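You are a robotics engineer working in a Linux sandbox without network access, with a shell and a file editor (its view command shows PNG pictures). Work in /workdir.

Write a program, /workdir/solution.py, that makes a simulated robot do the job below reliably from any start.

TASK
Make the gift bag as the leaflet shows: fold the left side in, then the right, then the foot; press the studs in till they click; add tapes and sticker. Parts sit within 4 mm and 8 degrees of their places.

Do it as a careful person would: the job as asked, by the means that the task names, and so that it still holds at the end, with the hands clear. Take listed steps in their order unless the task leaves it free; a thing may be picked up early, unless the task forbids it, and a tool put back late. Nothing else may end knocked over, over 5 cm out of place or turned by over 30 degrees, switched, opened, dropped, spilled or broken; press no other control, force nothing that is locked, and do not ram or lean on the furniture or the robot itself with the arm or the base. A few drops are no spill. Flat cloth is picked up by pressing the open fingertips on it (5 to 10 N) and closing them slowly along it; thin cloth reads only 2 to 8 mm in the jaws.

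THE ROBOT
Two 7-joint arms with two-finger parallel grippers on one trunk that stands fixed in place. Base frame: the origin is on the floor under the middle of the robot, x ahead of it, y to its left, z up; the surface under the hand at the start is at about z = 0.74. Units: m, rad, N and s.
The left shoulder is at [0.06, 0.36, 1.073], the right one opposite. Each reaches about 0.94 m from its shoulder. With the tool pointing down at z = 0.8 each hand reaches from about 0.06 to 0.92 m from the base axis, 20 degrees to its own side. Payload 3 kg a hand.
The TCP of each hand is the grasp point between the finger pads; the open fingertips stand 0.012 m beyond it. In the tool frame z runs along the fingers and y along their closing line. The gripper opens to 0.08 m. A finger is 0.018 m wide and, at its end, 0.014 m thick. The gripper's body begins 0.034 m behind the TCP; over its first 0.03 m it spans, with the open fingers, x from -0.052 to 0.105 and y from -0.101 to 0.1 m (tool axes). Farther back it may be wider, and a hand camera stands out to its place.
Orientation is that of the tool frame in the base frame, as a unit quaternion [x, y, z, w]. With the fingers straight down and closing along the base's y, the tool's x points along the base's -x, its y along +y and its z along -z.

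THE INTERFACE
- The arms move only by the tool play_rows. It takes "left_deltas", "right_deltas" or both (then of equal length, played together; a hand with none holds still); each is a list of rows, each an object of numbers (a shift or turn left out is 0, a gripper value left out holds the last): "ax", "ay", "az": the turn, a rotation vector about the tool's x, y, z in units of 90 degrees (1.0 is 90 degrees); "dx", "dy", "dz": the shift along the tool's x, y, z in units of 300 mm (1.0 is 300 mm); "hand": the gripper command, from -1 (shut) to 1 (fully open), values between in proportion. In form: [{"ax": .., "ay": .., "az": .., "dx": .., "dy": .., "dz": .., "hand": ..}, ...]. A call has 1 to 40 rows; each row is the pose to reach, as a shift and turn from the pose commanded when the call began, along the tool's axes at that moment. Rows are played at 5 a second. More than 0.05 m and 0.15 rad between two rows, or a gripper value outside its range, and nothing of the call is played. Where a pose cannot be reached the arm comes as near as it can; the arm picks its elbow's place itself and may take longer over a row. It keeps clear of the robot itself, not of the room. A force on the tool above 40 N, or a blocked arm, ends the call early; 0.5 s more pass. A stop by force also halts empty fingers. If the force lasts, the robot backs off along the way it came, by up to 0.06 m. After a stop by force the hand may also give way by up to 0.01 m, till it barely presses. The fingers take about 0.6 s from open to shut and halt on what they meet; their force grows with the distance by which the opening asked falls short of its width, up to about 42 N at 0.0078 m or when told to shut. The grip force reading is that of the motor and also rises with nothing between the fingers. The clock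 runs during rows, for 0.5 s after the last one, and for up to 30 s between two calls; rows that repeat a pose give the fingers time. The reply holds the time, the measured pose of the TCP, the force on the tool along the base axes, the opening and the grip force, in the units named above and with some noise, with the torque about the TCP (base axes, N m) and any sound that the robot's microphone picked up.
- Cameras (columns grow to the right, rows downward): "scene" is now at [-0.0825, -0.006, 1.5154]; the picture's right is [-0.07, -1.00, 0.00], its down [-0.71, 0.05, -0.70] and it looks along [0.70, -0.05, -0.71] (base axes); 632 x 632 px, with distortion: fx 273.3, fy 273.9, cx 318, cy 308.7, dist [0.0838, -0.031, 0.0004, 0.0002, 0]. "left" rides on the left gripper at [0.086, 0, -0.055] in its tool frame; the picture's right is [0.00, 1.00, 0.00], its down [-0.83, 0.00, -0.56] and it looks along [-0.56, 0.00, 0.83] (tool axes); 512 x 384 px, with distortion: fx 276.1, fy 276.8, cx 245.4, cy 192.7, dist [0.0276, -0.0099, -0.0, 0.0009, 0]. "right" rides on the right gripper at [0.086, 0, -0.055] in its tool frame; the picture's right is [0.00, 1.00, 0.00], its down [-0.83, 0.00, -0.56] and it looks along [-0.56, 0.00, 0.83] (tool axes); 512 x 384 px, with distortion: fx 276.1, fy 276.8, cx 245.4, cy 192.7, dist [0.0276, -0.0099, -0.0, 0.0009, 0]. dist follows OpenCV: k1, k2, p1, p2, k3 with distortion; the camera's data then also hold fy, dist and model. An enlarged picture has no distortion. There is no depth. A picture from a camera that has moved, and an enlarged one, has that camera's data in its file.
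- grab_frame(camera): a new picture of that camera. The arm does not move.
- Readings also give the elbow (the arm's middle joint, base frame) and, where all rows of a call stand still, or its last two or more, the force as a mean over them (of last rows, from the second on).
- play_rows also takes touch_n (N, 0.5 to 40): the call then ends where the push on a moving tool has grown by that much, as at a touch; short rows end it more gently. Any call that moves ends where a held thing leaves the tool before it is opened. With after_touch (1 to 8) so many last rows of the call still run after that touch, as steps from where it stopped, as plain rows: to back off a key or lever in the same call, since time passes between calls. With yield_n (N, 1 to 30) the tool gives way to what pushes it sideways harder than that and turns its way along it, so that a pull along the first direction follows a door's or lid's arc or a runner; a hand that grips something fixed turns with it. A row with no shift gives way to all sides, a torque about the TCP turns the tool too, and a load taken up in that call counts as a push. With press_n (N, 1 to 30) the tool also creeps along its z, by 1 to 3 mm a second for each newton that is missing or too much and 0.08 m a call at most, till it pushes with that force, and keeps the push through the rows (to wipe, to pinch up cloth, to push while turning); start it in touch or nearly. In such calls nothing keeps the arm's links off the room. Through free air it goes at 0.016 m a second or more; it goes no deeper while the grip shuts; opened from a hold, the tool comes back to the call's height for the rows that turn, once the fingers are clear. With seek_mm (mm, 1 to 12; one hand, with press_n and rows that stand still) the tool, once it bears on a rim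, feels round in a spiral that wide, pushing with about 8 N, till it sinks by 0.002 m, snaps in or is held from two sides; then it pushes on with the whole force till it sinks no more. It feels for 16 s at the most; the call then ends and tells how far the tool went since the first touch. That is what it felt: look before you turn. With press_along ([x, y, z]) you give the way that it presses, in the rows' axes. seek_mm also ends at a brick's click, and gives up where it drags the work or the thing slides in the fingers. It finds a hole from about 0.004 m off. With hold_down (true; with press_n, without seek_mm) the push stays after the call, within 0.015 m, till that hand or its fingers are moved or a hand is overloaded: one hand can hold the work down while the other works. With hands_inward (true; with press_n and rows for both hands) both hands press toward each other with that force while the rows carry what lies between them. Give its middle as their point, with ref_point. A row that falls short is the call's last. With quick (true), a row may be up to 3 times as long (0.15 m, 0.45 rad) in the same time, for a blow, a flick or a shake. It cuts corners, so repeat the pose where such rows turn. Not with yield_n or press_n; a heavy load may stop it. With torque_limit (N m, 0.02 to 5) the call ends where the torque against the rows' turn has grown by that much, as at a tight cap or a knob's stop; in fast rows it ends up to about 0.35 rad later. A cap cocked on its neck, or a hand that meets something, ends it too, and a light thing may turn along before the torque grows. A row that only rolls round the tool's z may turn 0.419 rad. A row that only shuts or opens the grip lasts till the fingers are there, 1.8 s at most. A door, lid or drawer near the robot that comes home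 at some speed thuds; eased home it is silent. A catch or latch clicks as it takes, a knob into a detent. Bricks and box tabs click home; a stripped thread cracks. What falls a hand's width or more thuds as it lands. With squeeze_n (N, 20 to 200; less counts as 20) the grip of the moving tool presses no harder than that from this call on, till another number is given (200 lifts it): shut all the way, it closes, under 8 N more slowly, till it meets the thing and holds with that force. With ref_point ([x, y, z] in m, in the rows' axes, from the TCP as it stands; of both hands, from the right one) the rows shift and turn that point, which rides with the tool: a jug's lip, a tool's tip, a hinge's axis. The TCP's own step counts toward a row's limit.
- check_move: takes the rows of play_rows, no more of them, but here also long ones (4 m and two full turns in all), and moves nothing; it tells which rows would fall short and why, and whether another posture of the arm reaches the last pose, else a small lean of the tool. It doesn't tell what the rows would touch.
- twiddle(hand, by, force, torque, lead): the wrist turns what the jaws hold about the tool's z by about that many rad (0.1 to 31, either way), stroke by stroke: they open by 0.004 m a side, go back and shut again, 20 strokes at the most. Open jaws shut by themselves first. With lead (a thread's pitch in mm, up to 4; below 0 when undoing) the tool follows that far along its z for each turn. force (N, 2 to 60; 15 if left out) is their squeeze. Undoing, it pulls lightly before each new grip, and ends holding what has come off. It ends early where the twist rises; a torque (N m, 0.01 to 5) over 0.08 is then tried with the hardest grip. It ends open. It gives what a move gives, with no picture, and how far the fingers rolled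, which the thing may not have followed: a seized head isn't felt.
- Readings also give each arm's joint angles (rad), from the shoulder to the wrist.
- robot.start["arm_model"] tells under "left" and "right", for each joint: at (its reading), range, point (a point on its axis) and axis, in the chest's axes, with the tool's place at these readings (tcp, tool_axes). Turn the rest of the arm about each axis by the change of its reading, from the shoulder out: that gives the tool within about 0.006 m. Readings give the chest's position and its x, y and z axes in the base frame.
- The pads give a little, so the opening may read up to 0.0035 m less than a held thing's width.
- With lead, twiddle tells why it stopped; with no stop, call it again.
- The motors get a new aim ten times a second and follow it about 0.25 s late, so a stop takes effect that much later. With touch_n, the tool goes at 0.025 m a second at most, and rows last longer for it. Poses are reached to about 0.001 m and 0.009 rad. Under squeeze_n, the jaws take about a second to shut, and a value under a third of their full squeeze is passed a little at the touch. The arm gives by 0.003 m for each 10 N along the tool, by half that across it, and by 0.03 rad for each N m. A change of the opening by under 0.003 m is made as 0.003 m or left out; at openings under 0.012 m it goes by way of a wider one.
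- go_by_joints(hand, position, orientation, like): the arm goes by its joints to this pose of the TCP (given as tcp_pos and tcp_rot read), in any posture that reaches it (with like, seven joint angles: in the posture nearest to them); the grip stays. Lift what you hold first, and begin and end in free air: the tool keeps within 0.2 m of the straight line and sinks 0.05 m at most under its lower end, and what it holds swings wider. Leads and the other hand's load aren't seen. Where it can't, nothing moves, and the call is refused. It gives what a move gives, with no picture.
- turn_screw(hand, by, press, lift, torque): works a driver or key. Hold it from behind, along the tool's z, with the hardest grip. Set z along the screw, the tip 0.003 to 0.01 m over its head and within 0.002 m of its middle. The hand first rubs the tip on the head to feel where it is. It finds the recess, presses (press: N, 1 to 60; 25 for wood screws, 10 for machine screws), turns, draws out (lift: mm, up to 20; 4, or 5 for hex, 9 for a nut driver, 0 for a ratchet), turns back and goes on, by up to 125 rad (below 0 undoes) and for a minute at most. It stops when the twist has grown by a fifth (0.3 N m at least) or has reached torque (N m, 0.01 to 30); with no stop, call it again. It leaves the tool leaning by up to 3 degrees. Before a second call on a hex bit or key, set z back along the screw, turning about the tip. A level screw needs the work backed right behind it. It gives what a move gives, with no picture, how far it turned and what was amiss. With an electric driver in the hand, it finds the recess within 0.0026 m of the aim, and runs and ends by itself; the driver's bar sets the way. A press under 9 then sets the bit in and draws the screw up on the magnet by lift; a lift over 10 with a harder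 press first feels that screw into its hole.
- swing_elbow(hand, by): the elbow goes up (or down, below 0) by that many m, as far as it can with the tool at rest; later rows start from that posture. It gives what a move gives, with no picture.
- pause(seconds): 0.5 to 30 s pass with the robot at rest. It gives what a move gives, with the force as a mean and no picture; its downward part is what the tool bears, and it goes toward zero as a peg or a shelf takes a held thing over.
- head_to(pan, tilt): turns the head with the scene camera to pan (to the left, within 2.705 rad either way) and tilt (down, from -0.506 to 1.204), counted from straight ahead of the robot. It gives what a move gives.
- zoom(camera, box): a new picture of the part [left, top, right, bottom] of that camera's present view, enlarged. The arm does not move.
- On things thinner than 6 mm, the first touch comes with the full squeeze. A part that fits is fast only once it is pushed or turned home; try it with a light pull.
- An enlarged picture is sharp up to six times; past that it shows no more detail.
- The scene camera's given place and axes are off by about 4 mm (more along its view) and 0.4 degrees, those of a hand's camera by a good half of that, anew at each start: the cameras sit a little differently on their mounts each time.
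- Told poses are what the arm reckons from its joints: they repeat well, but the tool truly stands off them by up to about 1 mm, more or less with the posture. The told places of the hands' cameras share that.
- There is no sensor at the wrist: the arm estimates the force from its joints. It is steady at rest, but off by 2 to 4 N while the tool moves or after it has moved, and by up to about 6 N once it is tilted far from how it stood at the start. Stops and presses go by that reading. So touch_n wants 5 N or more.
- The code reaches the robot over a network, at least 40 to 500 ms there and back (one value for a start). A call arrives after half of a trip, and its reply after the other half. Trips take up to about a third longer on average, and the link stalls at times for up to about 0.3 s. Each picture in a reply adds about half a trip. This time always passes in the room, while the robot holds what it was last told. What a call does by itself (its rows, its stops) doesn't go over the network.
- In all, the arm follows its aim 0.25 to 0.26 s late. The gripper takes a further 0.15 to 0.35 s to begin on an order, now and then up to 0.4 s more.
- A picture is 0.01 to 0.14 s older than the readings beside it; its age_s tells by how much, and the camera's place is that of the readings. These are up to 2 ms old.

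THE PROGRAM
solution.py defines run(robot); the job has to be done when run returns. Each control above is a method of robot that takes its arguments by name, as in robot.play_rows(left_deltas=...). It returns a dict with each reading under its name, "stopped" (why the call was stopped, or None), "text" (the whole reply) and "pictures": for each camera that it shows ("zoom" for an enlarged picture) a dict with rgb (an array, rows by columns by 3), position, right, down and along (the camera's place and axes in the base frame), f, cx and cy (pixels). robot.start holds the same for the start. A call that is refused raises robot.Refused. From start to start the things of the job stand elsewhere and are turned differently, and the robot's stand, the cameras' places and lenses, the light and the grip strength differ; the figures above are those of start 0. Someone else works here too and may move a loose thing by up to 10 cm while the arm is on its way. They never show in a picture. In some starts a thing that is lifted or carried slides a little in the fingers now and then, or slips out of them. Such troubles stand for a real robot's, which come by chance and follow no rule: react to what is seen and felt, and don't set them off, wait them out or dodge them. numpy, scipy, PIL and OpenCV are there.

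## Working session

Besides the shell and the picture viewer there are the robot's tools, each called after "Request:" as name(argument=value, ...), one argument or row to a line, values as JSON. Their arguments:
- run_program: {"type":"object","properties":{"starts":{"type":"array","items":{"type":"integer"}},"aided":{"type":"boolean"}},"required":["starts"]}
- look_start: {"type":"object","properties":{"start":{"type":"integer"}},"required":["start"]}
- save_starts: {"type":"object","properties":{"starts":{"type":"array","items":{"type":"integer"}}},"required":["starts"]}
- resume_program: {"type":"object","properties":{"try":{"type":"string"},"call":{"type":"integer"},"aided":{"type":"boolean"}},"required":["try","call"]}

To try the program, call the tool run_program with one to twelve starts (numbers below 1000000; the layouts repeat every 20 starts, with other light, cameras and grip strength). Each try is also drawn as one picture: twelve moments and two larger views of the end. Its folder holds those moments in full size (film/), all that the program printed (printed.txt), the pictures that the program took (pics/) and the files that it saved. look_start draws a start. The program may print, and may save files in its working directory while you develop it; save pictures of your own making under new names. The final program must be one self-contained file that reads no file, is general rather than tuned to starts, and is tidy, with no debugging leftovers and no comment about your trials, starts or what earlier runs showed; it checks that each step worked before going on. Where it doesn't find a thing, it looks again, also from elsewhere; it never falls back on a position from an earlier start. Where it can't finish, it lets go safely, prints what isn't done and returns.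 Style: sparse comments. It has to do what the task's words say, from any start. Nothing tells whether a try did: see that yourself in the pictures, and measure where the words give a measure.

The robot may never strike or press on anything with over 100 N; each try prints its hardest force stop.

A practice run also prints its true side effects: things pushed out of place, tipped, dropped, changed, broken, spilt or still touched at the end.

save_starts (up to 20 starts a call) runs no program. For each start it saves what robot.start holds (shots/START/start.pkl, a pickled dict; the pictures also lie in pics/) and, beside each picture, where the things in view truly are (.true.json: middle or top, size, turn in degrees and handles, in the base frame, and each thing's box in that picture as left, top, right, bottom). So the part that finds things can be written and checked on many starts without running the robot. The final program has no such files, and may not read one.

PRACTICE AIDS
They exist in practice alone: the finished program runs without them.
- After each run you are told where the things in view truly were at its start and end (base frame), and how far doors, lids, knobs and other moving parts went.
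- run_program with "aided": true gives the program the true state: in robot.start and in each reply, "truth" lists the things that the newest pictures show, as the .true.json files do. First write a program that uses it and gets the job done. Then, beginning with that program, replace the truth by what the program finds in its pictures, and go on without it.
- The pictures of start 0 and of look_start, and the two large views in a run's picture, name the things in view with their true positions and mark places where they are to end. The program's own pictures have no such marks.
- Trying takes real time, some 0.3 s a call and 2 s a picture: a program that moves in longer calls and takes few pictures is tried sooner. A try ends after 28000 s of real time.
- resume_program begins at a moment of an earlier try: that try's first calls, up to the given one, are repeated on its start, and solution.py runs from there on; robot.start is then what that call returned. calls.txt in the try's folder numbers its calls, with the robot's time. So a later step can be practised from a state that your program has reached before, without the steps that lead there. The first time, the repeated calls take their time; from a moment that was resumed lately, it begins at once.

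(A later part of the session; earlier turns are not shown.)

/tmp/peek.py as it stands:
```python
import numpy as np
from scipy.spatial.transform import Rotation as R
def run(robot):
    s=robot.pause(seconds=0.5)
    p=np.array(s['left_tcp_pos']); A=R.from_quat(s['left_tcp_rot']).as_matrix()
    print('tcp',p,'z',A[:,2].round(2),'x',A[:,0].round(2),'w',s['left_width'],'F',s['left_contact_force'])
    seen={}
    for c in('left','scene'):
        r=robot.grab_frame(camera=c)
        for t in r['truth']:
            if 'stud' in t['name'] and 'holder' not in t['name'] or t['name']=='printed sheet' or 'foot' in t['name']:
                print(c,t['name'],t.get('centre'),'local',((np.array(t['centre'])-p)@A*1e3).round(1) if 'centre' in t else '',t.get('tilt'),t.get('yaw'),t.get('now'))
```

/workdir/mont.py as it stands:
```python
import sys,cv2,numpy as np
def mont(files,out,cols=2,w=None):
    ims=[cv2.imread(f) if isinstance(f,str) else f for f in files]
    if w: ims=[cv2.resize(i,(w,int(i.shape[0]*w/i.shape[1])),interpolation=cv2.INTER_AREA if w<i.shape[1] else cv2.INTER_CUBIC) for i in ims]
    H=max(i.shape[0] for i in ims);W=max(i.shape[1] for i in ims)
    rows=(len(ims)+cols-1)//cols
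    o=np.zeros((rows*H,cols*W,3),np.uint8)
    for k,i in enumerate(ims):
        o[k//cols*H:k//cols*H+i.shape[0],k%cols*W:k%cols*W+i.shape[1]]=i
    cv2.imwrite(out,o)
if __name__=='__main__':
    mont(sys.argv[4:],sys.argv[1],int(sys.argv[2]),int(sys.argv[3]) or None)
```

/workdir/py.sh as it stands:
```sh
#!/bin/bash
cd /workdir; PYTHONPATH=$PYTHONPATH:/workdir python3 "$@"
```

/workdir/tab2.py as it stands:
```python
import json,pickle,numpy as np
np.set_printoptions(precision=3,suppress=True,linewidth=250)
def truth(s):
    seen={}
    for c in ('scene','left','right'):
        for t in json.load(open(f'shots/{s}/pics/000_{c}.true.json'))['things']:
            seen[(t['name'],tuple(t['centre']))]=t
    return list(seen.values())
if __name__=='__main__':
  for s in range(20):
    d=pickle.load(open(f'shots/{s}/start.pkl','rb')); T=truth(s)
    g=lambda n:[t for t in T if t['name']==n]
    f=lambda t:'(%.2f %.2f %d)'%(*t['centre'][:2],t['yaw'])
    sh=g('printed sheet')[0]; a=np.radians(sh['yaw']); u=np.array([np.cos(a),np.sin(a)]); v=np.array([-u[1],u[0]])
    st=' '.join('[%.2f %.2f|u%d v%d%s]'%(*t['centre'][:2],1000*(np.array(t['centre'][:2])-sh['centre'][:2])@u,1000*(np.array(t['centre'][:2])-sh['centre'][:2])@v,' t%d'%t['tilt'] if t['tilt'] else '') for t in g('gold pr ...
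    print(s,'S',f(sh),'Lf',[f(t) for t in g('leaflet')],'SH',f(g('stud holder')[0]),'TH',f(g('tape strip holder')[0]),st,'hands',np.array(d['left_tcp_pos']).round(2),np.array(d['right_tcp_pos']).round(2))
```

Request:
run_program(
  starts=[220,221,222,223,224,225,226,227,228,229],
)

```text
start 220: the program ran to its end; ended at 822 s after 423 calls; force stops 0; side effects: none; picture: runs/149_start220/film.png
truly, at the start (base frame, m): printed sheet middle [0.708, 0.084, 0.74], turned -99.0 degrees; white tape strip middle [0.639, -0.302, 0.785], turned -66.0 degrees; white tape strip middle [0.694, -0.278, 0.785], turned -66.0 degrees; purple sticker middle [0.753, -0.25, 0.786], turned -66.0 degrees; gold press stud middle [0.689, 0.266, 0.747], turned 38.0 degrees; gold press stud middle [0.815, 0.303, 0.747], turned 67.0 degrees; gold press stud middle [0.645, 0.16, 0.748], turned -151.0 degrees; tape strip holder middle [0.707, -0.294, 0.762], turned -66.0 degrees; stud holder middle [0.718, 0.34, 0.748], turned -90.0 degrees; printed sheet left flap middle [0.728, 0.206, 0.756], turned to 19.7 degrees (shut 180.0, open 0.0); printed sheet foot flap middle [0.581, 0.104, 0.751], turned to 32.0 degrees (shut 180.0, open 0.0); printed sheet right flap middle [0.69, -0.038, 0.756], turned to 19.7 degrees (shut 180.0, open 0.0)
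truly, at the end (base frame, m): printed sheet middle [0.72, 0.1, 0.74], turned -91.0 degrees; white tape strip middle [0.639, -0.302, 0.785], turned -66.0 degrees; white tape strip middle [0.694, -0.278, 0.785], turned -66.0 degrees; purple sticker middle [0.753, -0.25, 0.786], turned -66.0 degrees; gold press stud middle [0.631, 0.102, 0.749], turned 36.0 degrees; gold press stud middle [0.632, 0.157, 0.749], turned 64.0 degrees; bagged purple dress middle [0.304, -0.764, 0.845], turned 90.0 degrees
truly, parts that move: printed sheet left flap turns from 180 (shut) to 0 (open) degrees: 19.7 at the start, 19.7 to 180.3 on the way, 179.6 at the end; printed sheet foot flap turns from 180 (shut) to 0 (open) degrees: 32 at the start, 32 to 180.3 on the way, 179.6 at the end; printed sheet right flap turns from 180 (shut) to 0 (open) degrees: 19.7 at the start, 19.1 to 180.3 on the way, 179.7 at the end
setting stud 3: the stud has gone
setting stud 3: no loose stud is to be seen
setting stud 3: no loose stud is to be seen
setting stud 3: no loose stud is to be seen
setting stud 3: no loose stud is to be seen
setting stud 3: a hand doesn't get to its place
Not done: setting stud 3; laying the first tape; smoothing the first tape; laying the second tape; smoothing the second tape; laying the sticker; smoothing the sticker; leaving the bag on the table

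start 221: the program ran to its end; ended at 815 s after 445 calls; force stops 0; side effects: none; picture: runs/149_start221/film.png
truly, at the start (base frame, m): printed sheet middle [0.478, -0.086, 0.74], turned -92.0 degrees; white tape strip middle [0.453, -0.358, 0.785], turned -90.0 degrees; white tape strip middle [0.513, -0.357, 0.785], turned -90.0 degrees; purple sticker middle [0.578, -0.355, 0.786], turned -90.0 degrees; gold press stud middle [0.383, 0.183, 0.747], turned -115.0 degrees; gold press stud middle [0.351, 0.065, 0.747], turned -162.0 degrees; tape strip holder middle [0.518, -0.377, 0.762], turned -90.0 degrees; printed sheet right flap middle [0.475, -0.21, 0.756], turned to 19.7 degrees (shut 180.0, open 0.0); stud holder middle [0.468, 0.19, 0.748], turned -90.0 degrees; leaflet middle [0.723, -0.071, 0.873], turned -90.0 degrees; printed sheet left flap middle [0.484, 0.037, 0.756], turned to 19.7 degrees (shut 180.0, open 0.0); printed sheet foot flap middle [0.35, -0.082, 0.751], turned to 32.0 degrees (shut 180.0, open 0.0)
truly, at the end (base frame, m): printed sheet middle [0.48, 0.011, 0.74], turned -92.0 degrees; white tape strip middle [0.562, 0.01, 0.744], turned -93.0 degrees; white tape strip middle [0.446, 0.014, 0.744], turned -92.0 degrees; purple sticker middle [0.504, 0.012, 0.744], turned -92.0 degrees; gold press stud middle [0.391, 0.015, 0.749], turned -117.0 degrees; gold press stud middle [0.389, -0.04, 0.749], turned -34.0 degrees; gold press stud middle [0.393, 0.07, 0.749], turned -169.0 degrees; tape strip holder middle [0.518, -0.377, 0.762], turned -90.0 degrees; box lid middle [0.63, 0.82, 0.897], turned -90.0 degrees
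truly, parts that move: printed sheet right flap turns from 180 (shut) to 0 (open) degrees: 19.7 at the start, 19.7 to 180.3 on the way, 179.7 at the end; printed sheet left flap turns from 180 (shut) to 0 (open) degrees: 19.7 at the start, 19.2 to 180.3 on the way, 179.6 at the end; printed sheet foot flap turns from 180 (shut) to 0 (open) degrees: 32 at the start, 32 to 180.3 on the way, 179.6 at the end
The gift bag is made.

start 222: the program ran to its end; ended at 975 s after 480 calls; force stops 0; side effects: none; picture: runs/149_start222/film.png
truly, at the start (base frame, m): printed sheet middle [0.427, -0.11, 0.74], turned -109.0 degrees; white tape strip middle [0.34, -0.448, 0.785], turned -74.0 degrees; white tape strip middle [0.398, -0.432, 0.785], turned -74.0 degrees; purple sticker middle [0.46, -0.412, 0.786], turned -74.0 degrees; gold press stud middle [0.49, 0.142, 0.747], turned -99.0 degrees; gold press stud middle [0.521, -0.063, 0.748], turned -70.0 degrees; tape strip holder middle [0.408, -0.449, 0.762], turned -74.0 degrees; printed sheet left flap middle [0.468, 0.007, 0.756], turned to 19.5 degrees (shut 180.0, open 0.0); leaflet middle [0.685, -0.097, 0.873], turned -92.0 degrees; stud holder middle [0.418, 0.19, 0.748], turned -90.0 degrees; printed sheet right flap middle [0.388, -0.227, 0.756], turned to 19.5 degrees (shut 180.0, open 0.0); printed sheet foot flap middle [0.306, -0.068, 0.751], turned to 32.0 degrees (shut 180.0, open 0.0)
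truly, at the end (base frame, m): printed sheet middle [0.456, -0.066, 0.74], turned -90.0 degrees; white tape strip middle [0.34, -0.448, 0.785], turned -74.0 degrees; white tape strip middle [0.398, -0.432, 0.785], turned -74.0 degrees; purple sticker middle [0.46, -0.412, 0.786], turned -74.0 degrees; gold press stud middle [0.367, -0.066, 0.749], turned -61.0 degrees; gold press stud middle [0.367, -0.011, 0.749], turned 30.0 degrees; tape strip holder middle [0.408, -0.449, 0.762], turned -74.0 degrees; box lid middle [0.58, 0.82, 0.897], turned -90.0 degrees
truly, parts that move: printed sheet left flap turns from 180 (shut) to 0 (open) degrees: 19.5 at the start, 11.4 to 180.3 on the way, 179.6 at the end; printed sheet right flap turns from 180 (shut) to 0 (open) degrees: 19.5 at the start, 17.8 to 180.3 on the way, 179.7 at the end; printed sheet foot flap turns from 180 (shut) to 0 (open) degrees: 32 at the start, 32 to 180.3 on the way, 179.6 at the end
setting stud 3: a hand doesn't get to its place
setting stud 3: no loose stud is to be seen
setting stud 3: no loose stud is to be seen
setting stud 3: no loose stud is to be seen
setting stud 3: no loose stud is to be seen
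setting stud 3: no loose stud is to be seen
Not done: setting stud 3; laying the first tape; smoothing the first tape; laying the second tape; smoothing the second tape; laying the sticker; smoothing the sticker; leaving the bag on the table

start 223: the program ran to its end; ended at 904 s after 497 calls; force stops 0; side effects: none; picture: runs/149_start223/film.png
truly, at the start (base frame, m): printed sheet middle [0.49, 0.015, 0.74], turned -110.0 degrees; white tape strip middle [0.368, -0.167, 0.785], turned -102.0 degrees; white tape strip middle [0.426, -0.18, 0.785], turned -102.0 degrees; purple sticker middle [0.49, -0.192, 0.786], turned -102.0 degrees; leaflet middle [0.736, 0.011, 0.873], turned -90.0 degrees; printed sheet right flap middle [0.45, -0.102, 0.756], turned to 19.7 degrees (shut 180.0, open 0.0); tape strip holder middle [0.427, -0.201, 0.762], turned -102.0 degrees; stud holder middle [0.468, 0.29, 0.748], turned -90.0 degrees; printed sheet left flap middle [0.532, 0.131, 0.756], turned to 19.7 degrees (shut 180.0, open 0.0); printed sheet foot flap middle [0.369, 0.058, 0.751], turned to 32.0 degrees (shut 180.0, open 0.0)
truly, at the end (base frame, m): printed sheet middle [0.499, 0.085, 0.74], turned -89.0 degrees; white tape strip middle [0.58, 0.088, 0.744], turned -89.0 degrees; white tape strip middle [0.465, 0.085, 0.744], turned -89.0 degrees; purple sticker middle [0.522, 0.086, 0.744], turned -89.0 degrees; gold press stud middle [0.41, 0.083, 0.749], turned 33.0 degrees; gold press stud middle [0.409, 0.138, 0.749], turned 170.0 degrees; gold press stud middle [0.411, 0.028, 0.749], turned 82.0 degrees; stud holder middle [0.468, 0.29, 0.748], turned -90.0 degrees; tape strip holder middle [0.427, -0.201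, 0.762], turned -102.0 degrees
truly, parts that move: printed sheet right flap turns from 180 (shut) to 0 (open) degrees: 19.7 at the start, 19.7 to 180.3 on the way, 179.7 at the end; printed sheet left flap turns from 180 (shut) to 0 (open) degrees: 19.7 at the start, 17.9 to 180.3 on the way, 179.6 at the end; printed sheet foot flap turns from 180 (shut) to 0 (open) degrees: 32 at the start, 32 to 180.3 on the way, 179.6 at the end
The gift bag is made.

start 224: the program ran to its end; ended at 579 s after 388 calls; force stops 0; side effects: none; picture: runs/149_start224/film.png
truly, at the start (base frame, m): printed sheet middle [0.562, 0.043, 0.74], turned -88.0 degrees; white tape strip middle [0.464, -0.299, 0.785], turned -120.0 degrees; white tape strip middle [0.516, -0.329, 0.785], turned -120.0 degrees; purple sticker middle [0.573, -0.36, 0.786], turned -120.0 degrees; gold press stud middle [0.484, 0.315, 0.747], turned 121.0 degrees; gold press stud middle [0.643, 0.352, 0.747], turned 152.0 degrees; gold press stud middle [0.661, 0.234, 0.747], turned -44.0 degrees; stud holder middle [0.568, 0.29, 0.748], turned -90.0 degrees; printed sheet right flap middle [0.569, -0.081, 0.756], turned to 19.7 degrees (shut 180.0, open 0.0); printed sheet left flap middle [0.559, 0.166, 0.756], turned to 19.7 degrees (shut 180.0, open 0.0); tape strip holder middle [0.51, -0.349, 0.762], turned -120.0 degrees; leaflet middle [0.826, -0.002, 0.873], turned -90.0 degrees; printed sheet foot flap middle [0.435, 0.037, 0.751], turned to 32.0 degrees (shut 180.0, open 0.0)
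truly, at the end (base frame, m): printed sheet middle [0.561, 0.054, 0.74], turned -90.0 degrees; white tape strip middle [0.527, 0.054, 0.744], turned -89.0 degrees; white tape strip middle [0.644, 0.056, 0.744], turned -90.0 degrees; purple sticker middle [0.586, 0.054, 0.744], turned -90.0 degrees; gold press stud middle [0.472, 0.053, 0.749], turned 136.0 degrees; gold press stud middle [0.472, 0.108, 0.749], turned 152.0 degrees; gold press stud middle [0.473, -0.002, 0.749], turned 31.0 degrees; tape strip holder middle [0.51, -0.349, 0.762], turned -120.0 degrees; stud holder middle [0.568, 0.29, 0.748], turned -90.0 degrees
truly, parts that move: printed sheet right flap turns from 180 (shut) to 0 (open) degrees: 19.7 at the start, 19.7 to 180.3 on the way, 179.7 at the end; printed sheet left flap turns from 180 (shut) to 0 (open) degrees: 19.7 at the start, 19.7 to 180.3 on the way, 179.6 at the end; printed sheet foot flap turns from 180 (shut) to 0 (open) degrees: 32 at the start, 32 to 180.3 on the way, 179.6 at the end
The gift bag is made.

start 225: the program ran to its end; ended at 647 s after 411 calls; force stops 0; side effects: none; picture: runs/149_start225/film.png
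truly, at the start (base frame, m): printed sheet middle [0.414, 0.028, 0.74], turned -110.0 degrees; white tape strip middle [0.368, -0.285, 0.785], turned -121.0 degrees; white tape strip middle [0.42, -0.316, 0.785], turned -121.0 degrees; purple sticker middle [0.477, -0.348, 0.786], turned -121.0 degrees; gold press stud middle [0.486, 0.223, 0.747], turned -7.0 degrees; gold press stud middle [0.314, 0.187, 0.747], turned -20.0 degrees; gold press stud middle [0.348, 0.225, 0.747], turned 177.0 degrees; printed sheet left flap middle [0.458, 0.143, 0.756], turned to 19.7 degrees (shut 180.0, open 0.0); stud holder middle [0.418, 0.29, 0.748], turned -90.0 degrees; leaflet middle [0.681, 0.124, 0.873], turned -92.0 degrees; printed sheet right flap middle [0.373, -0.089, 0.756], turned to 19.7 degrees (shut 180.0, open 0.0); printed sheet foot flap middle [0.294, 0.072, 0.751], turned to 32.0 degrees (shut 180.0, open 0.0); tape strip holder middle [0.414, -0.336, 0.762], turned -121.0 degrees
truly, at the end (base frame, m): printed sheet middle [0.438, 0.063, 0.74], turned -93.0 degrees; white tape strip middle [0.403, 0.066, 0.744], turned -93.0 degrees; white tape strip middle [0.518, 0.06, 0.744], turned -93.0 degrees; purple sticker middle [0.46, 0.062, 0.744], turned -93.0 degrees; gold press stud middle [0.352, 0.122, 0.749], turned -12.0 degrees; gold press stud middle [0.346, 0.012, 0.749], turned -20.0 degrees; gold press stud middle [0.349, 0.067, 0.749], turned 173.0 degrees; tape strip holder middle [0.414, -0.336, 0.762], turned -121.0 degrees; stud holder middle [0.418, 0.29, 0.748], turned -90.0 degrees
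truly, parts that move: printed sheet left flap turns from 180 (shut) to 0 (open) degrees: 19.7 at the start, 19.7 to 180.3 on the way, 179.6 at the end; printed sheet right flap turns from 180 (shut) to 0 (open) degrees: 19.7 at the start, 18.9 to 180.3 on the way, 179.7 at the end; printed sheet foot flap turns from 180 (shut) to 0 (open) degrees: 32 at the start, 32 to 180.3 on the way, 179.6 at the end
The gift bag is made.

start 226: the program ran to its end; ended at 760 s after 435 calls; force stops 0; side effects: none; picture: runs/149_start226/film.png
truly, at the start (base frame, m): printed sheet middle [0.457, -0.036, 0.74], turned -64.0 degrees; white tape strip middle [0.488, -0.333, 0.785], turned -124.0 degrees; white tape strip middle [0.538, -0.367, 0.785], turned -124.0 degrees; purple sticker middle [0.592, -0.402, 0.786], turned -124.0 degrees; gold press stud middle [0.593, 0.283, 0.747], turned -99.0 degrees; gold press stud middle [0.425, -0.043, 0.748], turned -37.0 degrees; printed sheet right flap middle [0.512, -0.147, 0.756], turned to 19.7 degrees (shut 180.0, open 0.0); stud holder middle [0.468, 0.24, 0.748], turned -90.0 degrees; tape strip holder middle [0.531, -0.386, 0.762], turned -124.0 degrees; printed sheet left flap middle [0.404, 0.075, 0.756], turned to 19.7 degrees (shut 180.0, open 0.0); leaflet middle [0.73, -0.039, 0.873], turned -89.0 degrees; printed sheet foot flap middle [0.342, -0.092, 0.751], turned to 32.0 degrees (shut 180.0, open 0.0)
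truly, at the end (base frame, m): printed sheet middle [0.492, 0.025, 0.74], turned -89.0 degrees; white tape strip middle [0.458, 0.024, 0.744], turned -89.0 degrees; white tape strip middle [0.572, 0.028, 0.744], turned -89.0 degrees; purple sticker middle [0.515, 0.026, 0.744], turned -89.0 degrees; gold press stud middle [0.403, 0.023, 0.749], turned -105.0 degrees; gold press stud middle [0.404, -0.032, 0.749], turned -97.0 degrees; gold press stud middle [0.402, 0.078, 0.749], turned -37.0 degrees; tape strip holder middle [0.531, -0.386, 0.762], turned -125.0 degrees; stud holder middle [0.468, 0.24, 0.748], turned -90.0 degrees
truly, parts that move: printed sheet right flap turns from 180 (shut) to 0 (open) degrees: 19.7 at the start, 19.7 to 180.3 on the way, 179.7 at the end; printed sheet left flap turns from 180 (shut) to 0 (open) degrees: 19.7 at the start, 18.1 to 180.3 on the way, 179.6 at the end; printed sheet foot flap turns from 180 (shut) to 0 (open) degrees: 32 at the start, 32 to 180.3 on the way, 179.6 at the end
The gift bag is made.

start 227: the program ran to its end; ended at 818 s after 472 calls; force stops 0; side effects: none; picture: runs/149_start227/film.png
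truly, at the start (base frame, m): printed sheet middle [0.399, 0.01, 0.74], turned -73.0 degrees; white tape strip middle [0.407, -0.236, 0.785], turned -95.0 degrees; white tape strip middle [0.467, -0.241, 0.785], turned -95.0 degrees; purple sticker middle [0.532, -0.244, 0.786], turned -95.0 degrees; gold press stud middle [0.427, 0.245, 0.747], turned 158.0 degrees; gold press stud middle [0.448, 0.069, 0.748], turned -63.0 degrees; printed sheet right flap middle [0.437, -0.108, 0.756], turned to 19.7 degrees (shut 180.0, open 0.0); leaflet middle [0.682, 0.01, 0.873], turned -90.0 degrees; tape strip holder middle [0.47, -0.261, 0.762], turned -95.0 degrees; printed sheet foot flap middle [0.277, -0.027, 0.751], turned to 32.0 degrees (shut 180.0, open 0.0); printed sheet left flap middle [0.365, 0.129, 0.756], turned to 19.7 degrees (shut 180.0, open 0.0); stud holder middle [0.418, 0.29, 0.748], turned -90.0 degrees
truly, at the end (base frame, m): printed sheet middle [0.417, 0.062, 0.74], turned -89.0 degrees; white tape strip middle [0.497, 0.065, 0.744], turned -90.0 degrees; white tape strip middle [0.383, 0.062, 0.744], turned -89.0 degrees; purple sticker middle [0.438, 0.063, 0.744], turned -89.0 degrees; gold press stud middle [0.328, 0.061, 0.749], turned -134.0 degrees; gold press stud middle [0.327, 0.116, 0.749], turned -63.0 degrees; gold press stud middle [0.329, 0.006, 0.749], turned -105.0 degrees; stud holder middle [0.418, 0.29, 0.748], turned -90.0 degrees; tape strip holder middle [0.47, -0.261, 0.762], turned -95.0 degrees
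truly, parts that move: printed sheet right flap turns from 180 (shut) to 0 (open) degrees: 19.7 at the start, 19.7 to 180.3 on the way, 179.7 at the end; printed sheet foot flap turns from 180 (shut) to 0 (open) degrees: 32 at the start, 32 to 180.3 on the way, 179.6 at the end; printed sheet left flap turns from 180 (shut) to 0 (open) degrees: 19.7 at the start, 18.9 to 180.3 on the way, 179.6 at the end
The gift bag is made.

start 228: the program ran to its end; ended at 1045 s after 564 calls; force stops 0; side effects: none; picture: runs/149_start228/film.png
truly, at the start (base frame, m): printed sheet middle [0.715, 0.027, 0.74], turned 85.0 degrees; white tape strip middle [0.632, -0.319, 0.785], turned -129.0 degrees; white tape strip middle [0.678, -0.357, 0.785], turned -129.0 degrees; purple sticker middle [0.73, -0.396, 0.786], turned -129.0 degrees; gold press stud middle [0.831, 0.284, 0.747], turned 145.0 degrees; gold press stud middle [0.837, 0.244, 0.747], turned 92.0 degrees; printed sheet left flap middle [0.703, -0.096, 0.756], turned to 19.5 degrees (shut 180.0, open 0.0); tape strip holder middle [0.67, -0.375, 0.762], turned -129.0 degrees; printed sheet foot flap middle [0.843, 0.016, 0.751], turned to 32.0 degrees (shut 180.0, open 0.0); printed sheet right flap middle [0.725, 0.15, 0.756], turned to 19.5 degrees (shut 180.0, open 0.0)
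truly, at the end (base frame, m): printed sheet middle [0.661, -0.007, 0.74], turned -90.0 degrees; white tape strip middle [0.627, -0.007, 0.744], turned -89.0 degrees; white tape strip middle [0.742, -0.005, 0.744], turned -90.0 degrees; purple sticker middle [0.685, -0.007, 0.744], turned -90.0 degrees; gold press stud middle [0.571, 0.047, 0.749], turned -34.0 degrees; gold press stud middle [0.572, -0.063, 0.749], turned 146.0 degrees; gold press stud middle [0.572, -0.008, 0.749], turned 85.0 degrees; tape strip holder middle [0.67, -0.375, 0.762], turned -129.0 degrees
truly, parts that move: printed sheet left flap turns from 180 (shut) to 0 (open) degrees: 19.5 at the start, 17.8 to 180.3 on the way, 179.6 at the end; printed sheet foot flap turns from 180 (shut) to 0 (open) degrees: 32 at the start, 32 to 180.3 on the way, 179.6 at the end; printed sheet right flap turns from 180 (shut) to 0 (open) degrees: 19.5 at the start, 18.2 to 180.3 on the way, 179.7 at the end
The gift bag is made.

start 229: the program ran to its end; ended at 712 s after 432 calls; force stops 0; side effects: none; picture: runs/149_start229/film.png
truly, at the start (base frame, m): printed sheet middle [0.415, -0.027, 0.74], turned -89.0 degrees; white tape strip middle [0.445, -0.32, 0.785], turned -104.0 degrees; white tape strip middle [0.504, -0.334, 0.785], turned -104.0 degrees; purple sticker middle [0.567, -0.347, 0.786], turned -104.0 degrees; gold press stud middle [0.459, -0.019, 0.748], turned -160.0 degrees; gold press stud middle [0.46, 0.029, 0.748], turned -147.0 degrees; tape strip holder middle [0.504, -0.355, 0.762], turned -104.0 degrees; printed sheet right flap middle [0.419, -0.151, 0.756], turned to 19.7 degrees (shut 180.0, open 0.0); leaflet middle [0.678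, 0.041, 0.873], turned -86.0 degrees; printed sheet left flap middle [0.414, 0.097, 0.756], turned to 19.7 degrees (shut 180.0, open 0.0); stud holder middle [0.418, 0.29, 0.748], turned -90.0 degrees; printed sheet foot flap middle [0.287, -0.029, 0.751], turned to 32.0 degrees (shut 180.0, open 0.0)
truly, at the end (base frame, m): printed sheet middle [0.411, 0.027, 0.74], turned -87.0 degrees; white tape strip middle [0.49, 0.033, 0.744], turned -87.0 degrees; white tape strip middle [0.376, 0.025, 0.744], turned -87.0 degrees; purple sticker middle [0.434, 0.029, 0.744], turned -87.0 degrees; gold press stud middle [0.325, -0.033, 0.749], turned -153.0 degrees; gold press stud middle [0.319, 0.077, 0.749], turned -148.0 degrees; gold press stud middle [0.322, 0.022, 0.749], turned 151.0 degrees; tape strip holder middle [0.504, -0.355, 0.762], turned -104.0 degrees; stud holder middle [0.418, 0.29, 0.748], turned -90.0 degrees
truly, parts that move: printed sheet right flap turns from 180 (shut) to 0 (open) degrees: 19.7 at the start, 19.7 to 180.3 on the way, 179.7 at the end; printed sheet left flap turns from 180 (shut) to 0 (open) degrees: 19.7 at the start, 19.7 to 180.3 on the way, 179.6 at the end; printed sheet foot flap turns from 180 (shut) to 0 (open) degrees: 32 at the start, 32 to 180.3 on the way, 179.6 at the end
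The gift bag is made.
```

```bash
cd /workdir; ls runs/149_start222/pics | grep png | tr '\n' ' '; awk '{printf "%s:%s ", $1,substr($4,1,2)}' runs/149_start222/calls.txt | cut -c1400-2600; ./py.sh -c "
from tab2 import truth
for L in (0,2): print([(t['centre'],t['tilt']) for t in truth(L) if 'press' in t['name']])"
```

```text
000_left.png 000_right.png 000_scene.png 007_scene.png 008_zoom.png 009_zoom.png 010_zoom.png 013_left.png 015_left.png 018_left.png 026_right.png 032_right.png 037_right.png 042_zoom.png 043_zoom.png 046_zoom.png 048_zoom.png 051_left.png 065_zoom.png 066_zoom.png 069_zoom.png 072_zoom.png 075_left.png 088_zoom.png 089_zoom.png 099_zoom.png 100_zoom.png 109_right.png 110_left.png 119_left.png 144_zoom.png 145_zoom.png 146_zoom.png 147_zoom.png 153_right.png 169_zoom.png 170_zoom.png 178_left.png 179_right.png 188_right.png 211_zoom.png 212_zoom.png 213_zoom.png 214_zoom.png 224_right.png 225_left.png 234_left.png 260_zoom.png 261_zoom.png 263_left.png 265_left.png 268_zoom.png 270_zoom.png 272_left.png 278_left.png 288_zoom.png 290_zoom.png 292_left.png 299_left.png 303_left.png 314_zoom.png 315_zoom.png 317_left.png 319_left.png 321_left.png 324_left.png 326_left.png 328_left.png 330_left.png 333_left.png 335_left.png 337_left.png 339_left.png 341_left.png 349_zoom.png 350_zoom.png 351_zoom.png 352_zoom.png 354_left.png 356_left.png 359_left.png 361_left.png 363_left.png 365_left.png 367_left.png 369_left.png 372_left.png 374_left.png 376_left.png 378_left.png 380_left.png 383_left.png 386_left.png 388_zoom.png 389_zoom.png 390_zoom.png 391_zoom.png 393_left.png 395_left.png 397_left.png 399_left.png 402_left.png 404_left.png 406_left.png 408_left.png 410_left.png 412_left.png 414_left.png 417_left.png 419_left.png 421_left.png 423_left.png 425_zoom.png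 426_zoom.png 427_zoom.png 428_zoom.png 430_left.png 432_left.png 435_left.png 437_left.png 439_left.png 441_left.png 443_left.png 445_left.png 447_left.png 449_left.png 452_left.png 454_left.png 456_left.png 458_left.png 460_left.png 462_zoom.png 463_zoom.png 464_zoom.png 465_zoom.png 467_left.png 470_left.png 472_left.png 474_left.png 476_left.png 478_left.png 480_left.png 482_left.png 484_left.png 487_left.png 489_left.png 491_left.png 493_left.png 495_left.png 497_left.png 499_zoom.png 500_zoom.png 501_zoom.png 502_zoom.png 504_left.png 507_left.png 509_left.png 511_left.png 513_left.png 515_left.png 517_left.png 519_left.png 521_left.png 523_left.png 526_left.png 528_left.png 530_left.png 532_left.png 534_left.png 6:pl 217:pl 218:pl 219:pl 220:pl 221:pl 222:pl 223:zo 224:zo 225:pl 226:gr 227:pl 228:gr 229:pl 230:zo 231:pl 232:zo 233:pl 234:gr 235:pl 236:pl 237:pl 238:pl 239:pl 240:gr 241:pl 242:pl 243:pl 244:pl 245:pl 246:pl 247:pl 248:pl 249:zo 250:pl 251:zo 252:pl 253:gr 254:pl 255:pl 256:pl 257:pl 258:pl 259:gr 260:pl 261:pl 262:pl 263:gr 264:pl 265:pl 266:pl 267:pl 268:pl 269:pl 270:pl 271:pl 272:pl 273:zo 274:zo 275:pl 276:gr 277:pl 278:gr 279:pl 280:gr 281:pl 282:gr 283:pl 284:gr 285:pl 286:gr 287:pl 288:gr 289:pl 290:gr 291:pl 292:gr 293:pl 294:gr 295:pl 296:gr 297:pl 298:gr 299:pl 300:pl 301:pl 302:pl 303:pl 304:go 305:zo 306:zo 307:zo 308:zo 309:pl 310:gr 311:pl 312:gr 313:pl 314:gr 315:pl 316:gr 317:pl 318:gr 319:pl 320:gr 321:pl 322:gr 323:pl 324:gr 325:pl 326:gr 327:pl 328:gr 329:pl 330:gr 331:pl 332:gr 333:pl 334:gr 335:pl 336:pl 337:gr 338:pl 339:gr 340:pl 341:zo 342:zo 343:zo 344:zo 345:pl 346:gr 347:pl 348:gr 349:pl 350:gr 351:pl 352:gr 353:pl 354:gr 355:pl 356:gr 357:pl 358:gr 359:pl 360:gr 361:pl 362:gr 363:pl 364:gr 365:pl 366:gr 367:pl 368:gr 369:pl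 370:gr 371:pl 372:gr 373:pl 374:gr 375:pl 376:zo 377:zo 378:zo 379:zo 380:pl 381:gr 382:pl 383:gr 384:pl 385:gr 386:pl 387:gr
[([0.689, 0.266, 0.747], 0), ([0.815, 0.303, 0.747], 0), ([0.645, 0.16, 0.748], 0)]
[([0.49, 0.142, 0.747], 0), ([0.439, -0.093, 0.748], 0), ([0.521, -0.063, 0.748], 0)]
```

View /workdir/runs/149_start222/film.png

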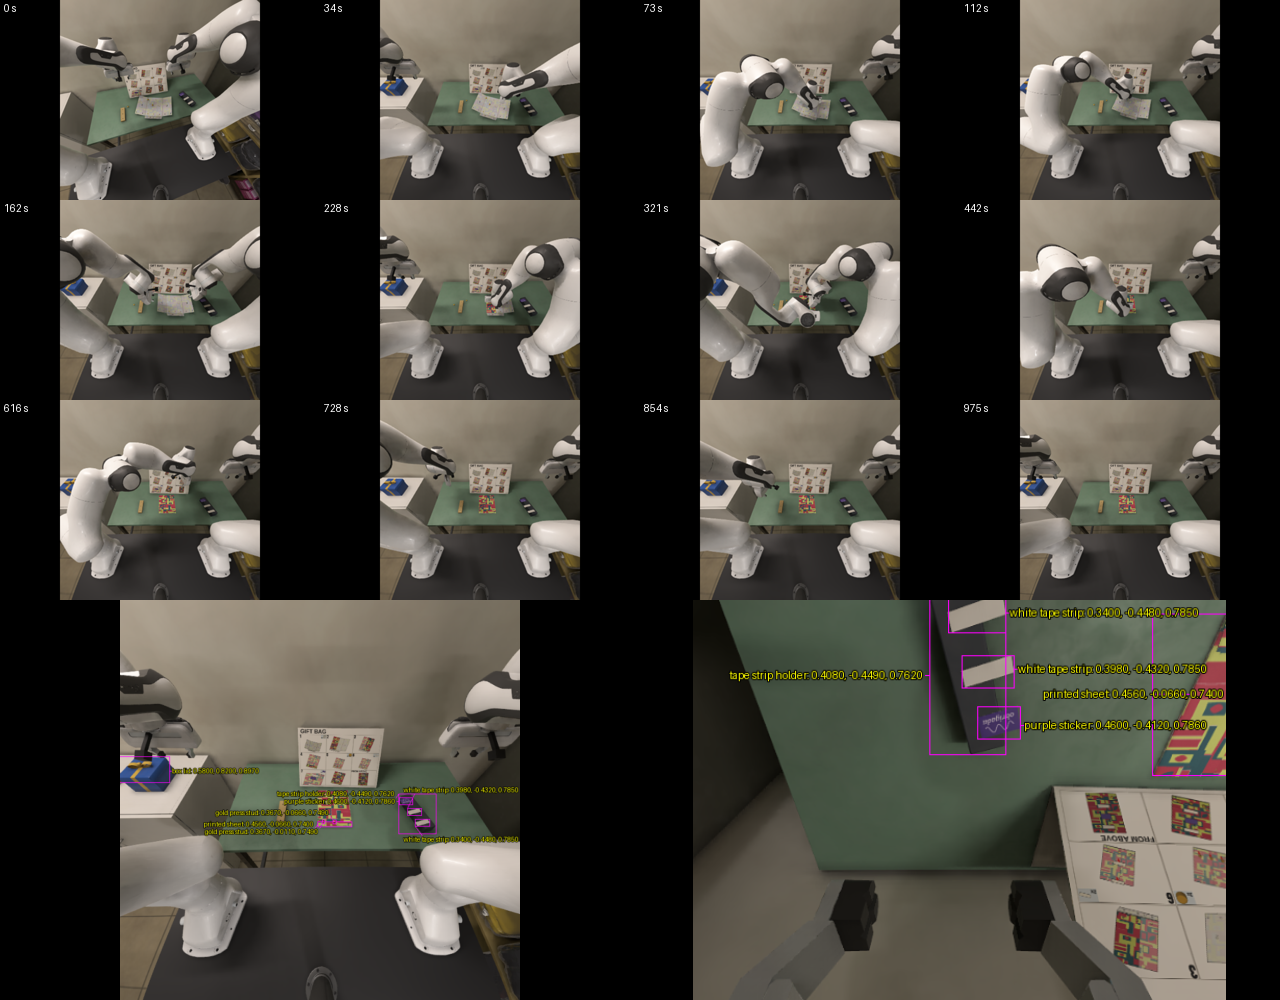

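```bash
cd /workdir; p=runs/149_start222/pics; python3 mont.py /tmp/m1.png 4 400 $p/009_zoom.png $p/043_zoom.png $p/051_left.png $p/066_zoom.png $p/075_left.png $p/089_zoom.png $p/100_zoom.png $p/147_zoom.png $p/214_zoom.png $p/261_zoom.png $p/263_left.png $p/315_zoom.png
```

```text
(no output)
```

View /tmp/m1.png

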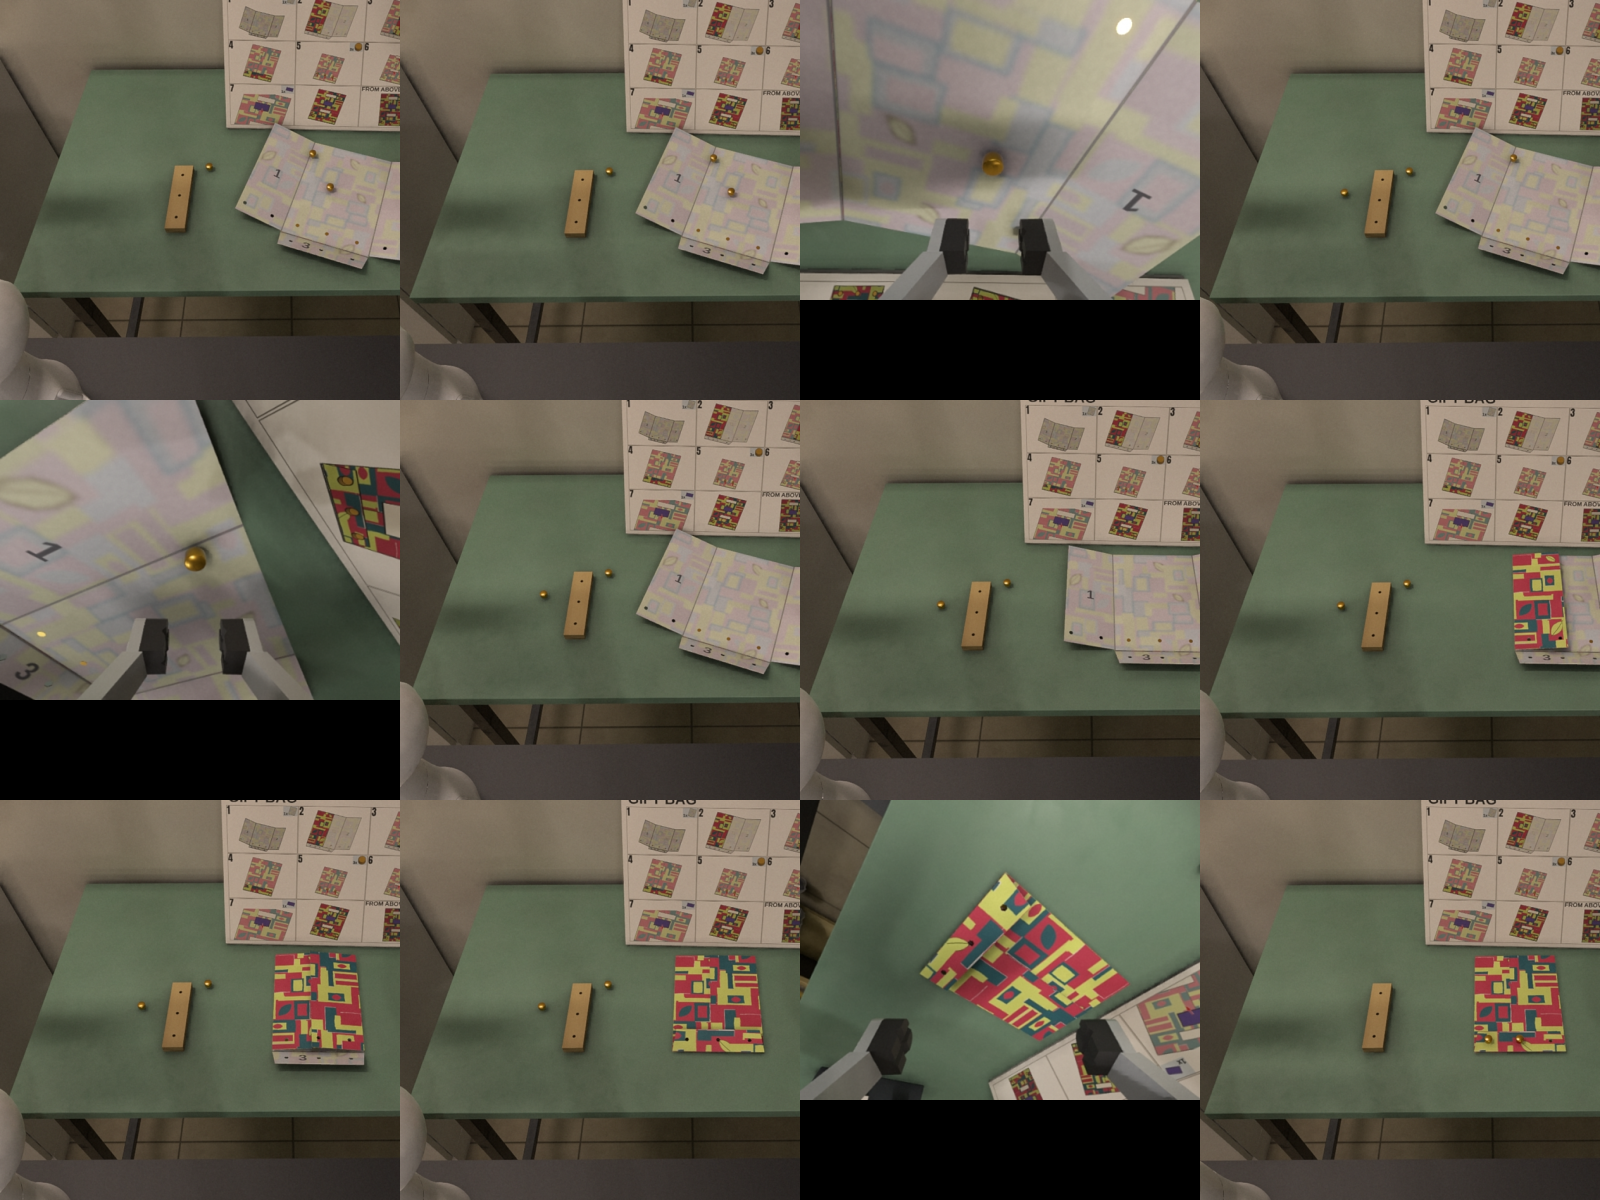

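```bash
cd /workdir; sed -n 40,80p runs/149_start222/calls.txt | tr '\n' ';'; cp /tmp/peek.py solution.py; sed -i "s/ or t\['name'\]=='printed sheet' or 'foot' in t\['name'\]//" solution.py
```

```text
40 67.5 s play_rows;41 67.9 s grab_frame;42 69.2 s play_rows;43 71.2 s play_rows;44 72.6 s play_rows;45 73.8 s play_rows;46 80.5 s play_rows;47 83.1 s play_rows;48 84.5 s play_rows;49 86.2 s play_rows;50 89.0 s play_rows;51 90.0 s play_rows;52 90.3 s zoom;53 92.0 s zoom;54 96.2 s play_rows;55 96.5 s zoom;56 99.8 s play_rows;57 100.1 s zoom;58 105.5 s play_rows;59 105.7 s grab_frame;60 108.2 s play_rows;61 110.4 s play_rows;62 111.8 s play_rows;63 113.8 s play_rows;64 120.0 s play_rows;65 122.8 s play_rows;66 124.2 s play_rows;67 125.9 s play_rows;68 128.7 s play_rows;69 129.0 s zoom;70 130.8 s zoom;71 136.5 s play_rows;72 137.4 s play_rows;73 138.6 s play_rows;74 142.4 s play_rows;75 145.1 s play_rows;76 150.0 s play_rows;77 151.0 s play_rows;78 151.2 s zoom;79 153.0 s zoom;80 155.2 s play_rows;
```

Request:
resume_program(
  try="149_start222",
  call=64,
  aided=true,
)

```text
start 222: the program ran to its end; ended at 122 s after 3 calls; force stops 0; side effects: press stud is still touched; picture: runs/150_start222/film.png
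truly, at the start (base frame, m): printed sheet middle [0.427, -0.11, 0.74], turned -109.0 degrees; white tape strip middle [0.34, -0.448, 0.785], turned -74.0 degrees; white tape strip middle [0.398, -0.432, 0.785], turned -74.0 degrees; purple sticker middle [0.46, -0.412, 0.786], turned -74.0 degrees; gold press stud middle [0.49, 0.142, 0.747], turned -99.0 degrees; gold press stud middle [0.521, -0.063, 0.748], turned -70.0 degrees; tape strip holder middle [0.408, -0.449, 0.762], turned -74.0 degrees; printed sheet left flap middle [0.468, 0.007, 0.756], turned to 19.5 degrees (shut 180.0, open 0.0); leaflet middle [0.685, -0.097, 0.873], turned -92.0 degrees; stud holder middle [0.418, 0.19, 0.748], turned -90.0 degrees; printed sheet right flap middle [0.388, -0.227, 0.756], turned to 19.5 degrees (shut 180.0, open 0.0); printed sheet foot flap middle [0.306, -0.068, 0.751], turned to 32.0 degrees (shut 180.0, open 0.0)
truly, at the end (base frame, m): printed sheet middle [0.43, -0.113, 0.74], turned -109.0 degrees; white tape strip middle [0.34, -0.448, 0.785], turned -74.0 degrees; white tape strip middle [0.398, -0.432, 0.785], turned -74.0 degrees; purple sticker middle [0.46, -0.412, 0.786], turned -74.0 degrees; gold press stud middle [0.44, 0.26, 0.747], turned 32.0 degrees; gold press stud middle [0.519, 0.26, 0.755], turned 64.0 degrees; stud holder middle [0.418, 0.19, 0.748], turned -90.0 degrees; printed sheet left flap middle [0.472, 0.004, 0.754], turned to 16.6 degrees (shut 180.0, open 0.0); tape strip holder middle [0.408, -0.449, 0.762], turned -74.0 degrees; leaflet middle [0.685, -0.097, 0.873], turned -92.0 degrees; printed sheet foot flap middle [0.309, -0.071, 0.751], turned to 32.0 degrees (shut 180.0, open 0.0); printed sheet right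 flap middle [0.391, -0.23, 0.756], turned to 19.3 degrees (shut 180.0, open 0.0)
truly, parts that move: printed sheet left flap turns from 180 (shut) to 0 (open) degrees: 19.5 at the start, 11.4 to 19.5 on the way, 16.6 at the end; printed sheet right flap turns from 180 (shut) to 0 (open) degrees: 19.5 at the start, 19.3 to 19.5 on the way, 19.3 at the end; printed sheet foot flap turns from 180 (shut) to 0 (open) degrees: 32 at the start, 32 to 32 on the way, 32 at the end
tcp [0.5234 0.2602 0.7622] z [-0.  0. -1.] x [-1.  0.  0.] w 0.0135 F [0.0, -0.5, -0.2]
left gold press stud [0.49, 0.142, 0.747] local [  32.9 -118.4   15. ] 0 -99.0 None
left gold press stud [0.44, 0.26, 0.747] local [83.4 -0.6 15.4] 0 32.0 None
left gold press stud [0.519, 0.26, 0.755] local [ 4.4 -0.2  7.2] 14 64.0 None
scene gold press stud [0.44, 0.26, 0.747] local [83.4 -0.6 15.4] 0 32.0 None
scene gold press stud [0.519, 0.26, 0.755] local [ 4.4 -0.2  7.2] 14 64.0 None
```

Request:
resume_program(
  try="149_start222",
  call=65,
  aided=true,
)

```text
start 222: the program ran to its end; ended at 125 s after 3 calls; force stops 0; side effects: press stud is still touched; picture: runs/151_start222/film.png
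truly, at the start (base frame, m): printed sheet middle [0.427, -0.11, 0.74], turned -109.0 degrees; white tape strip middle [0.34, -0.448, 0.785], turned -74.0 degrees; white tape strip middle [0.398, -0.432, 0.785], turned -74.0 degrees; purple sticker middle [0.46, -0.412, 0.786], turned -74.0 degrees; gold press stud middle [0.49, 0.142, 0.747], turned -99.0 degrees; gold press stud middle [0.521, -0.063, 0.748], turned -70.0 degrees; tape strip holder middle [0.408, -0.449, 0.762], turned -74.0 degrees; printed sheet left flap middle [0.468, 0.007, 0.756], turned to 19.5 degrees (shut 180.0, open 0.0); leaflet middle [0.685, -0.097, 0.873], turned -92.0 degrees; stud holder middle [0.418, 0.19, 0.748], turned -90.0 degrees; printed sheet right flap middle [0.388, -0.227, 0.756], turned to 19.5 degrees (shut 180.0, open 0.0); printed sheet foot flap middle [0.306, -0.068, 0.751], turned to 32.0 degrees (shut 180.0, open 0.0)
truly, at the end (base frame, m): printed sheet middle [0.43, -0.113, 0.74], turned -109.0 degrees; white tape strip middle [0.34, -0.448, 0.785], turned -74.0 degrees; white tape strip middle [0.398, -0.432, 0.785], turned -74.0 degrees; purple sticker middle [0.46, -0.412, 0.786], turned -74.0 degrees; gold press stud middle [0.44, 0.26, 0.747], turned 32.0 degrees; gold press stud middle [0.519, 0.26, 0.747], turned 64.0 degrees; stud holder middle [0.418, 0.19, 0.748], turned -90.0 degrees; printed sheet left flap middle [0.472, 0.004, 0.754], turned to 16.6 degrees (shut 180.0, open 0.0); tape strip holder middle [0.408, -0.449, 0.762], turned -74.0 degrees; printed sheet foot flap middle [0.309, -0.071, 0.751], turned to 32.0 degrees (shut 180.0, open 0.0); leaflet middle [0.685, -0.097, 0.873], turned -92.0 degrees; printed sheet right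 flap middle [0.391, -0.23, 0.756], turned to 19.3 degrees (shut 180.0, open 0.0)
truly, parts that move: printed sheet left flap turns from 180 (shut) to 0 (open) degrees: 19.5 at the start, 16.6 to 19.5 on the way, 16.6 at the end; printed sheet right flap turns from 180 (shut) to 0 (open) degrees: 19.5 at the start, 19.3 to 19.5 on the way, 19.3 at the end; printed sheet foot flap turns from 180 (shut) to 0 (open) degrees: 32 at the start, 32 to 32 on the way, 32 at the end
tcp [0.5236 0.2603 0.7539] z [-0.  0. -1.] x [-1.  0.  0.] w 0.0129 F [-0.1, 1.1, -0.7]
left gold press stud [0.44, 0.26, 0.747] local [83.6 -0.6  7.1] 0 32.0 None
left gold press stud [0.519, 0.26, 0.747] local [ 4.6 -0.3  6.9] 6 64.0 None
scene gold press stud [0.44, 0.26, 0.747] local [83.6 -0.6  7.1] 0 32.0 None
scene gold press stud [0.519, 0.26, 0.747] local [ 4.6 -0.3  6.9] 6 64.0 None
```

Request:
resume_program(
  try="149_start222",
  call=66,
  aided=true,
)

```text
start 222: the program ran to its end; ended at 126 s after 3 calls; force stops 0; side effects: press stud does not stay where it was left; picture: runs/152_start222/film.png
truly, at the start (base frame, m): printed sheet middle [0.427, -0.11, 0.74], turned -109.0 degrees; white tape strip middle [0.34, -0.448, 0.785], turned -74.0 degrees; white tape strip middle [0.398, -0.432, 0.785], turned -74.0 degrees; purple sticker middle [0.46, -0.412, 0.786], turned -74.0 degrees; gold press stud middle [0.49, 0.142, 0.747], turned -99.0 degrees; gold press stud middle [0.521, -0.063, 0.748], turned -70.0 degrees; tape strip holder middle [0.408, -0.449, 0.762], turned -74.0 degrees; printed sheet left flap middle [0.468, 0.007, 0.756], turned to 19.5 degrees (shut 180.0, open 0.0); leaflet middle [0.685, -0.097, 0.873], turned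 -92.0 degrees; stud holder middle [0.418, 0.19, 0.748], turned -90.0 degrees; printed sheet right flap middle [0.388, -0.227, 0.756], turned to 19.5 degrees (shut 180.0, open 0.0); printed sheet foot flap middle [0.306, -0.068, 0.751], turned to 32.0 degrees (shut 180.0, open 0.0)
truly, at the end (base frame, m): printed sheet middle [0.43, -0.113, 0.74], turned -109.0 degrees; white tape strip middle [0.34, -0.448, 0.785], turned -74.0 degrees; white tape strip middle [0.398, -0.432, 0.785], turned -74.0 degrees; purple sticker middle [0.46, -0.412, 0.786], turned -74.0 degrees; gold press stud middle [0.44, 0.26, 0.747], turned 32.0 degrees; stud holder middle [0.418, 0.19, 0.748], turned -90.0 degrees; printed sheet left flap middle [0.472, 0.004, 0.754], turned to 16.6 degrees (shut 180.0, open 0.0); tape strip holder middle [0.408, -0.449, 0.762], turned -74.0 degrees; printed sheet foot flap middle [0.309, -0.071, 0.751], turned to 32.0 degrees (shut 180.0, open 0.0); leaflet middle [0.685, -0.097, 0.873], turned -92.0 degrees; printed sheet right flap middle [0.391, -0.23, 0.756], turned to 19.3 degrees (shut 180.0, open 0.0)
truly, parts that move: printed sheet left flap turns from 180 (shut) to 0 (open) degrees: 19.5 at the start, 16.6 to 19.5 on the way, 16.6 at the end; printed sheet right flap turns from 180 (shut) to 0 (open) degrees: 19.5 at the start, 19.3 to 19.5 on the way, 19.3 at the end; printed sheet foot flap turns from 180 (shut) to 0 (open) degrees: 32 at the start, 32 to 32 on the way, 32 at the end
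tcp [0.5236 0.2603 0.7539] z [-0.  0. -1.] x [-1.  0.  0.] w 0.0237 F [0.0, 0.9, -1.0]
left gold press stud [0.44, 0.26, 0.747] local [83.6 -0.6  7.1] 0 32.0 None
scene gold press stud [0.44, 0.26, 0.747] local [83.6 -0.6  7.1] 0 32.0 None
```

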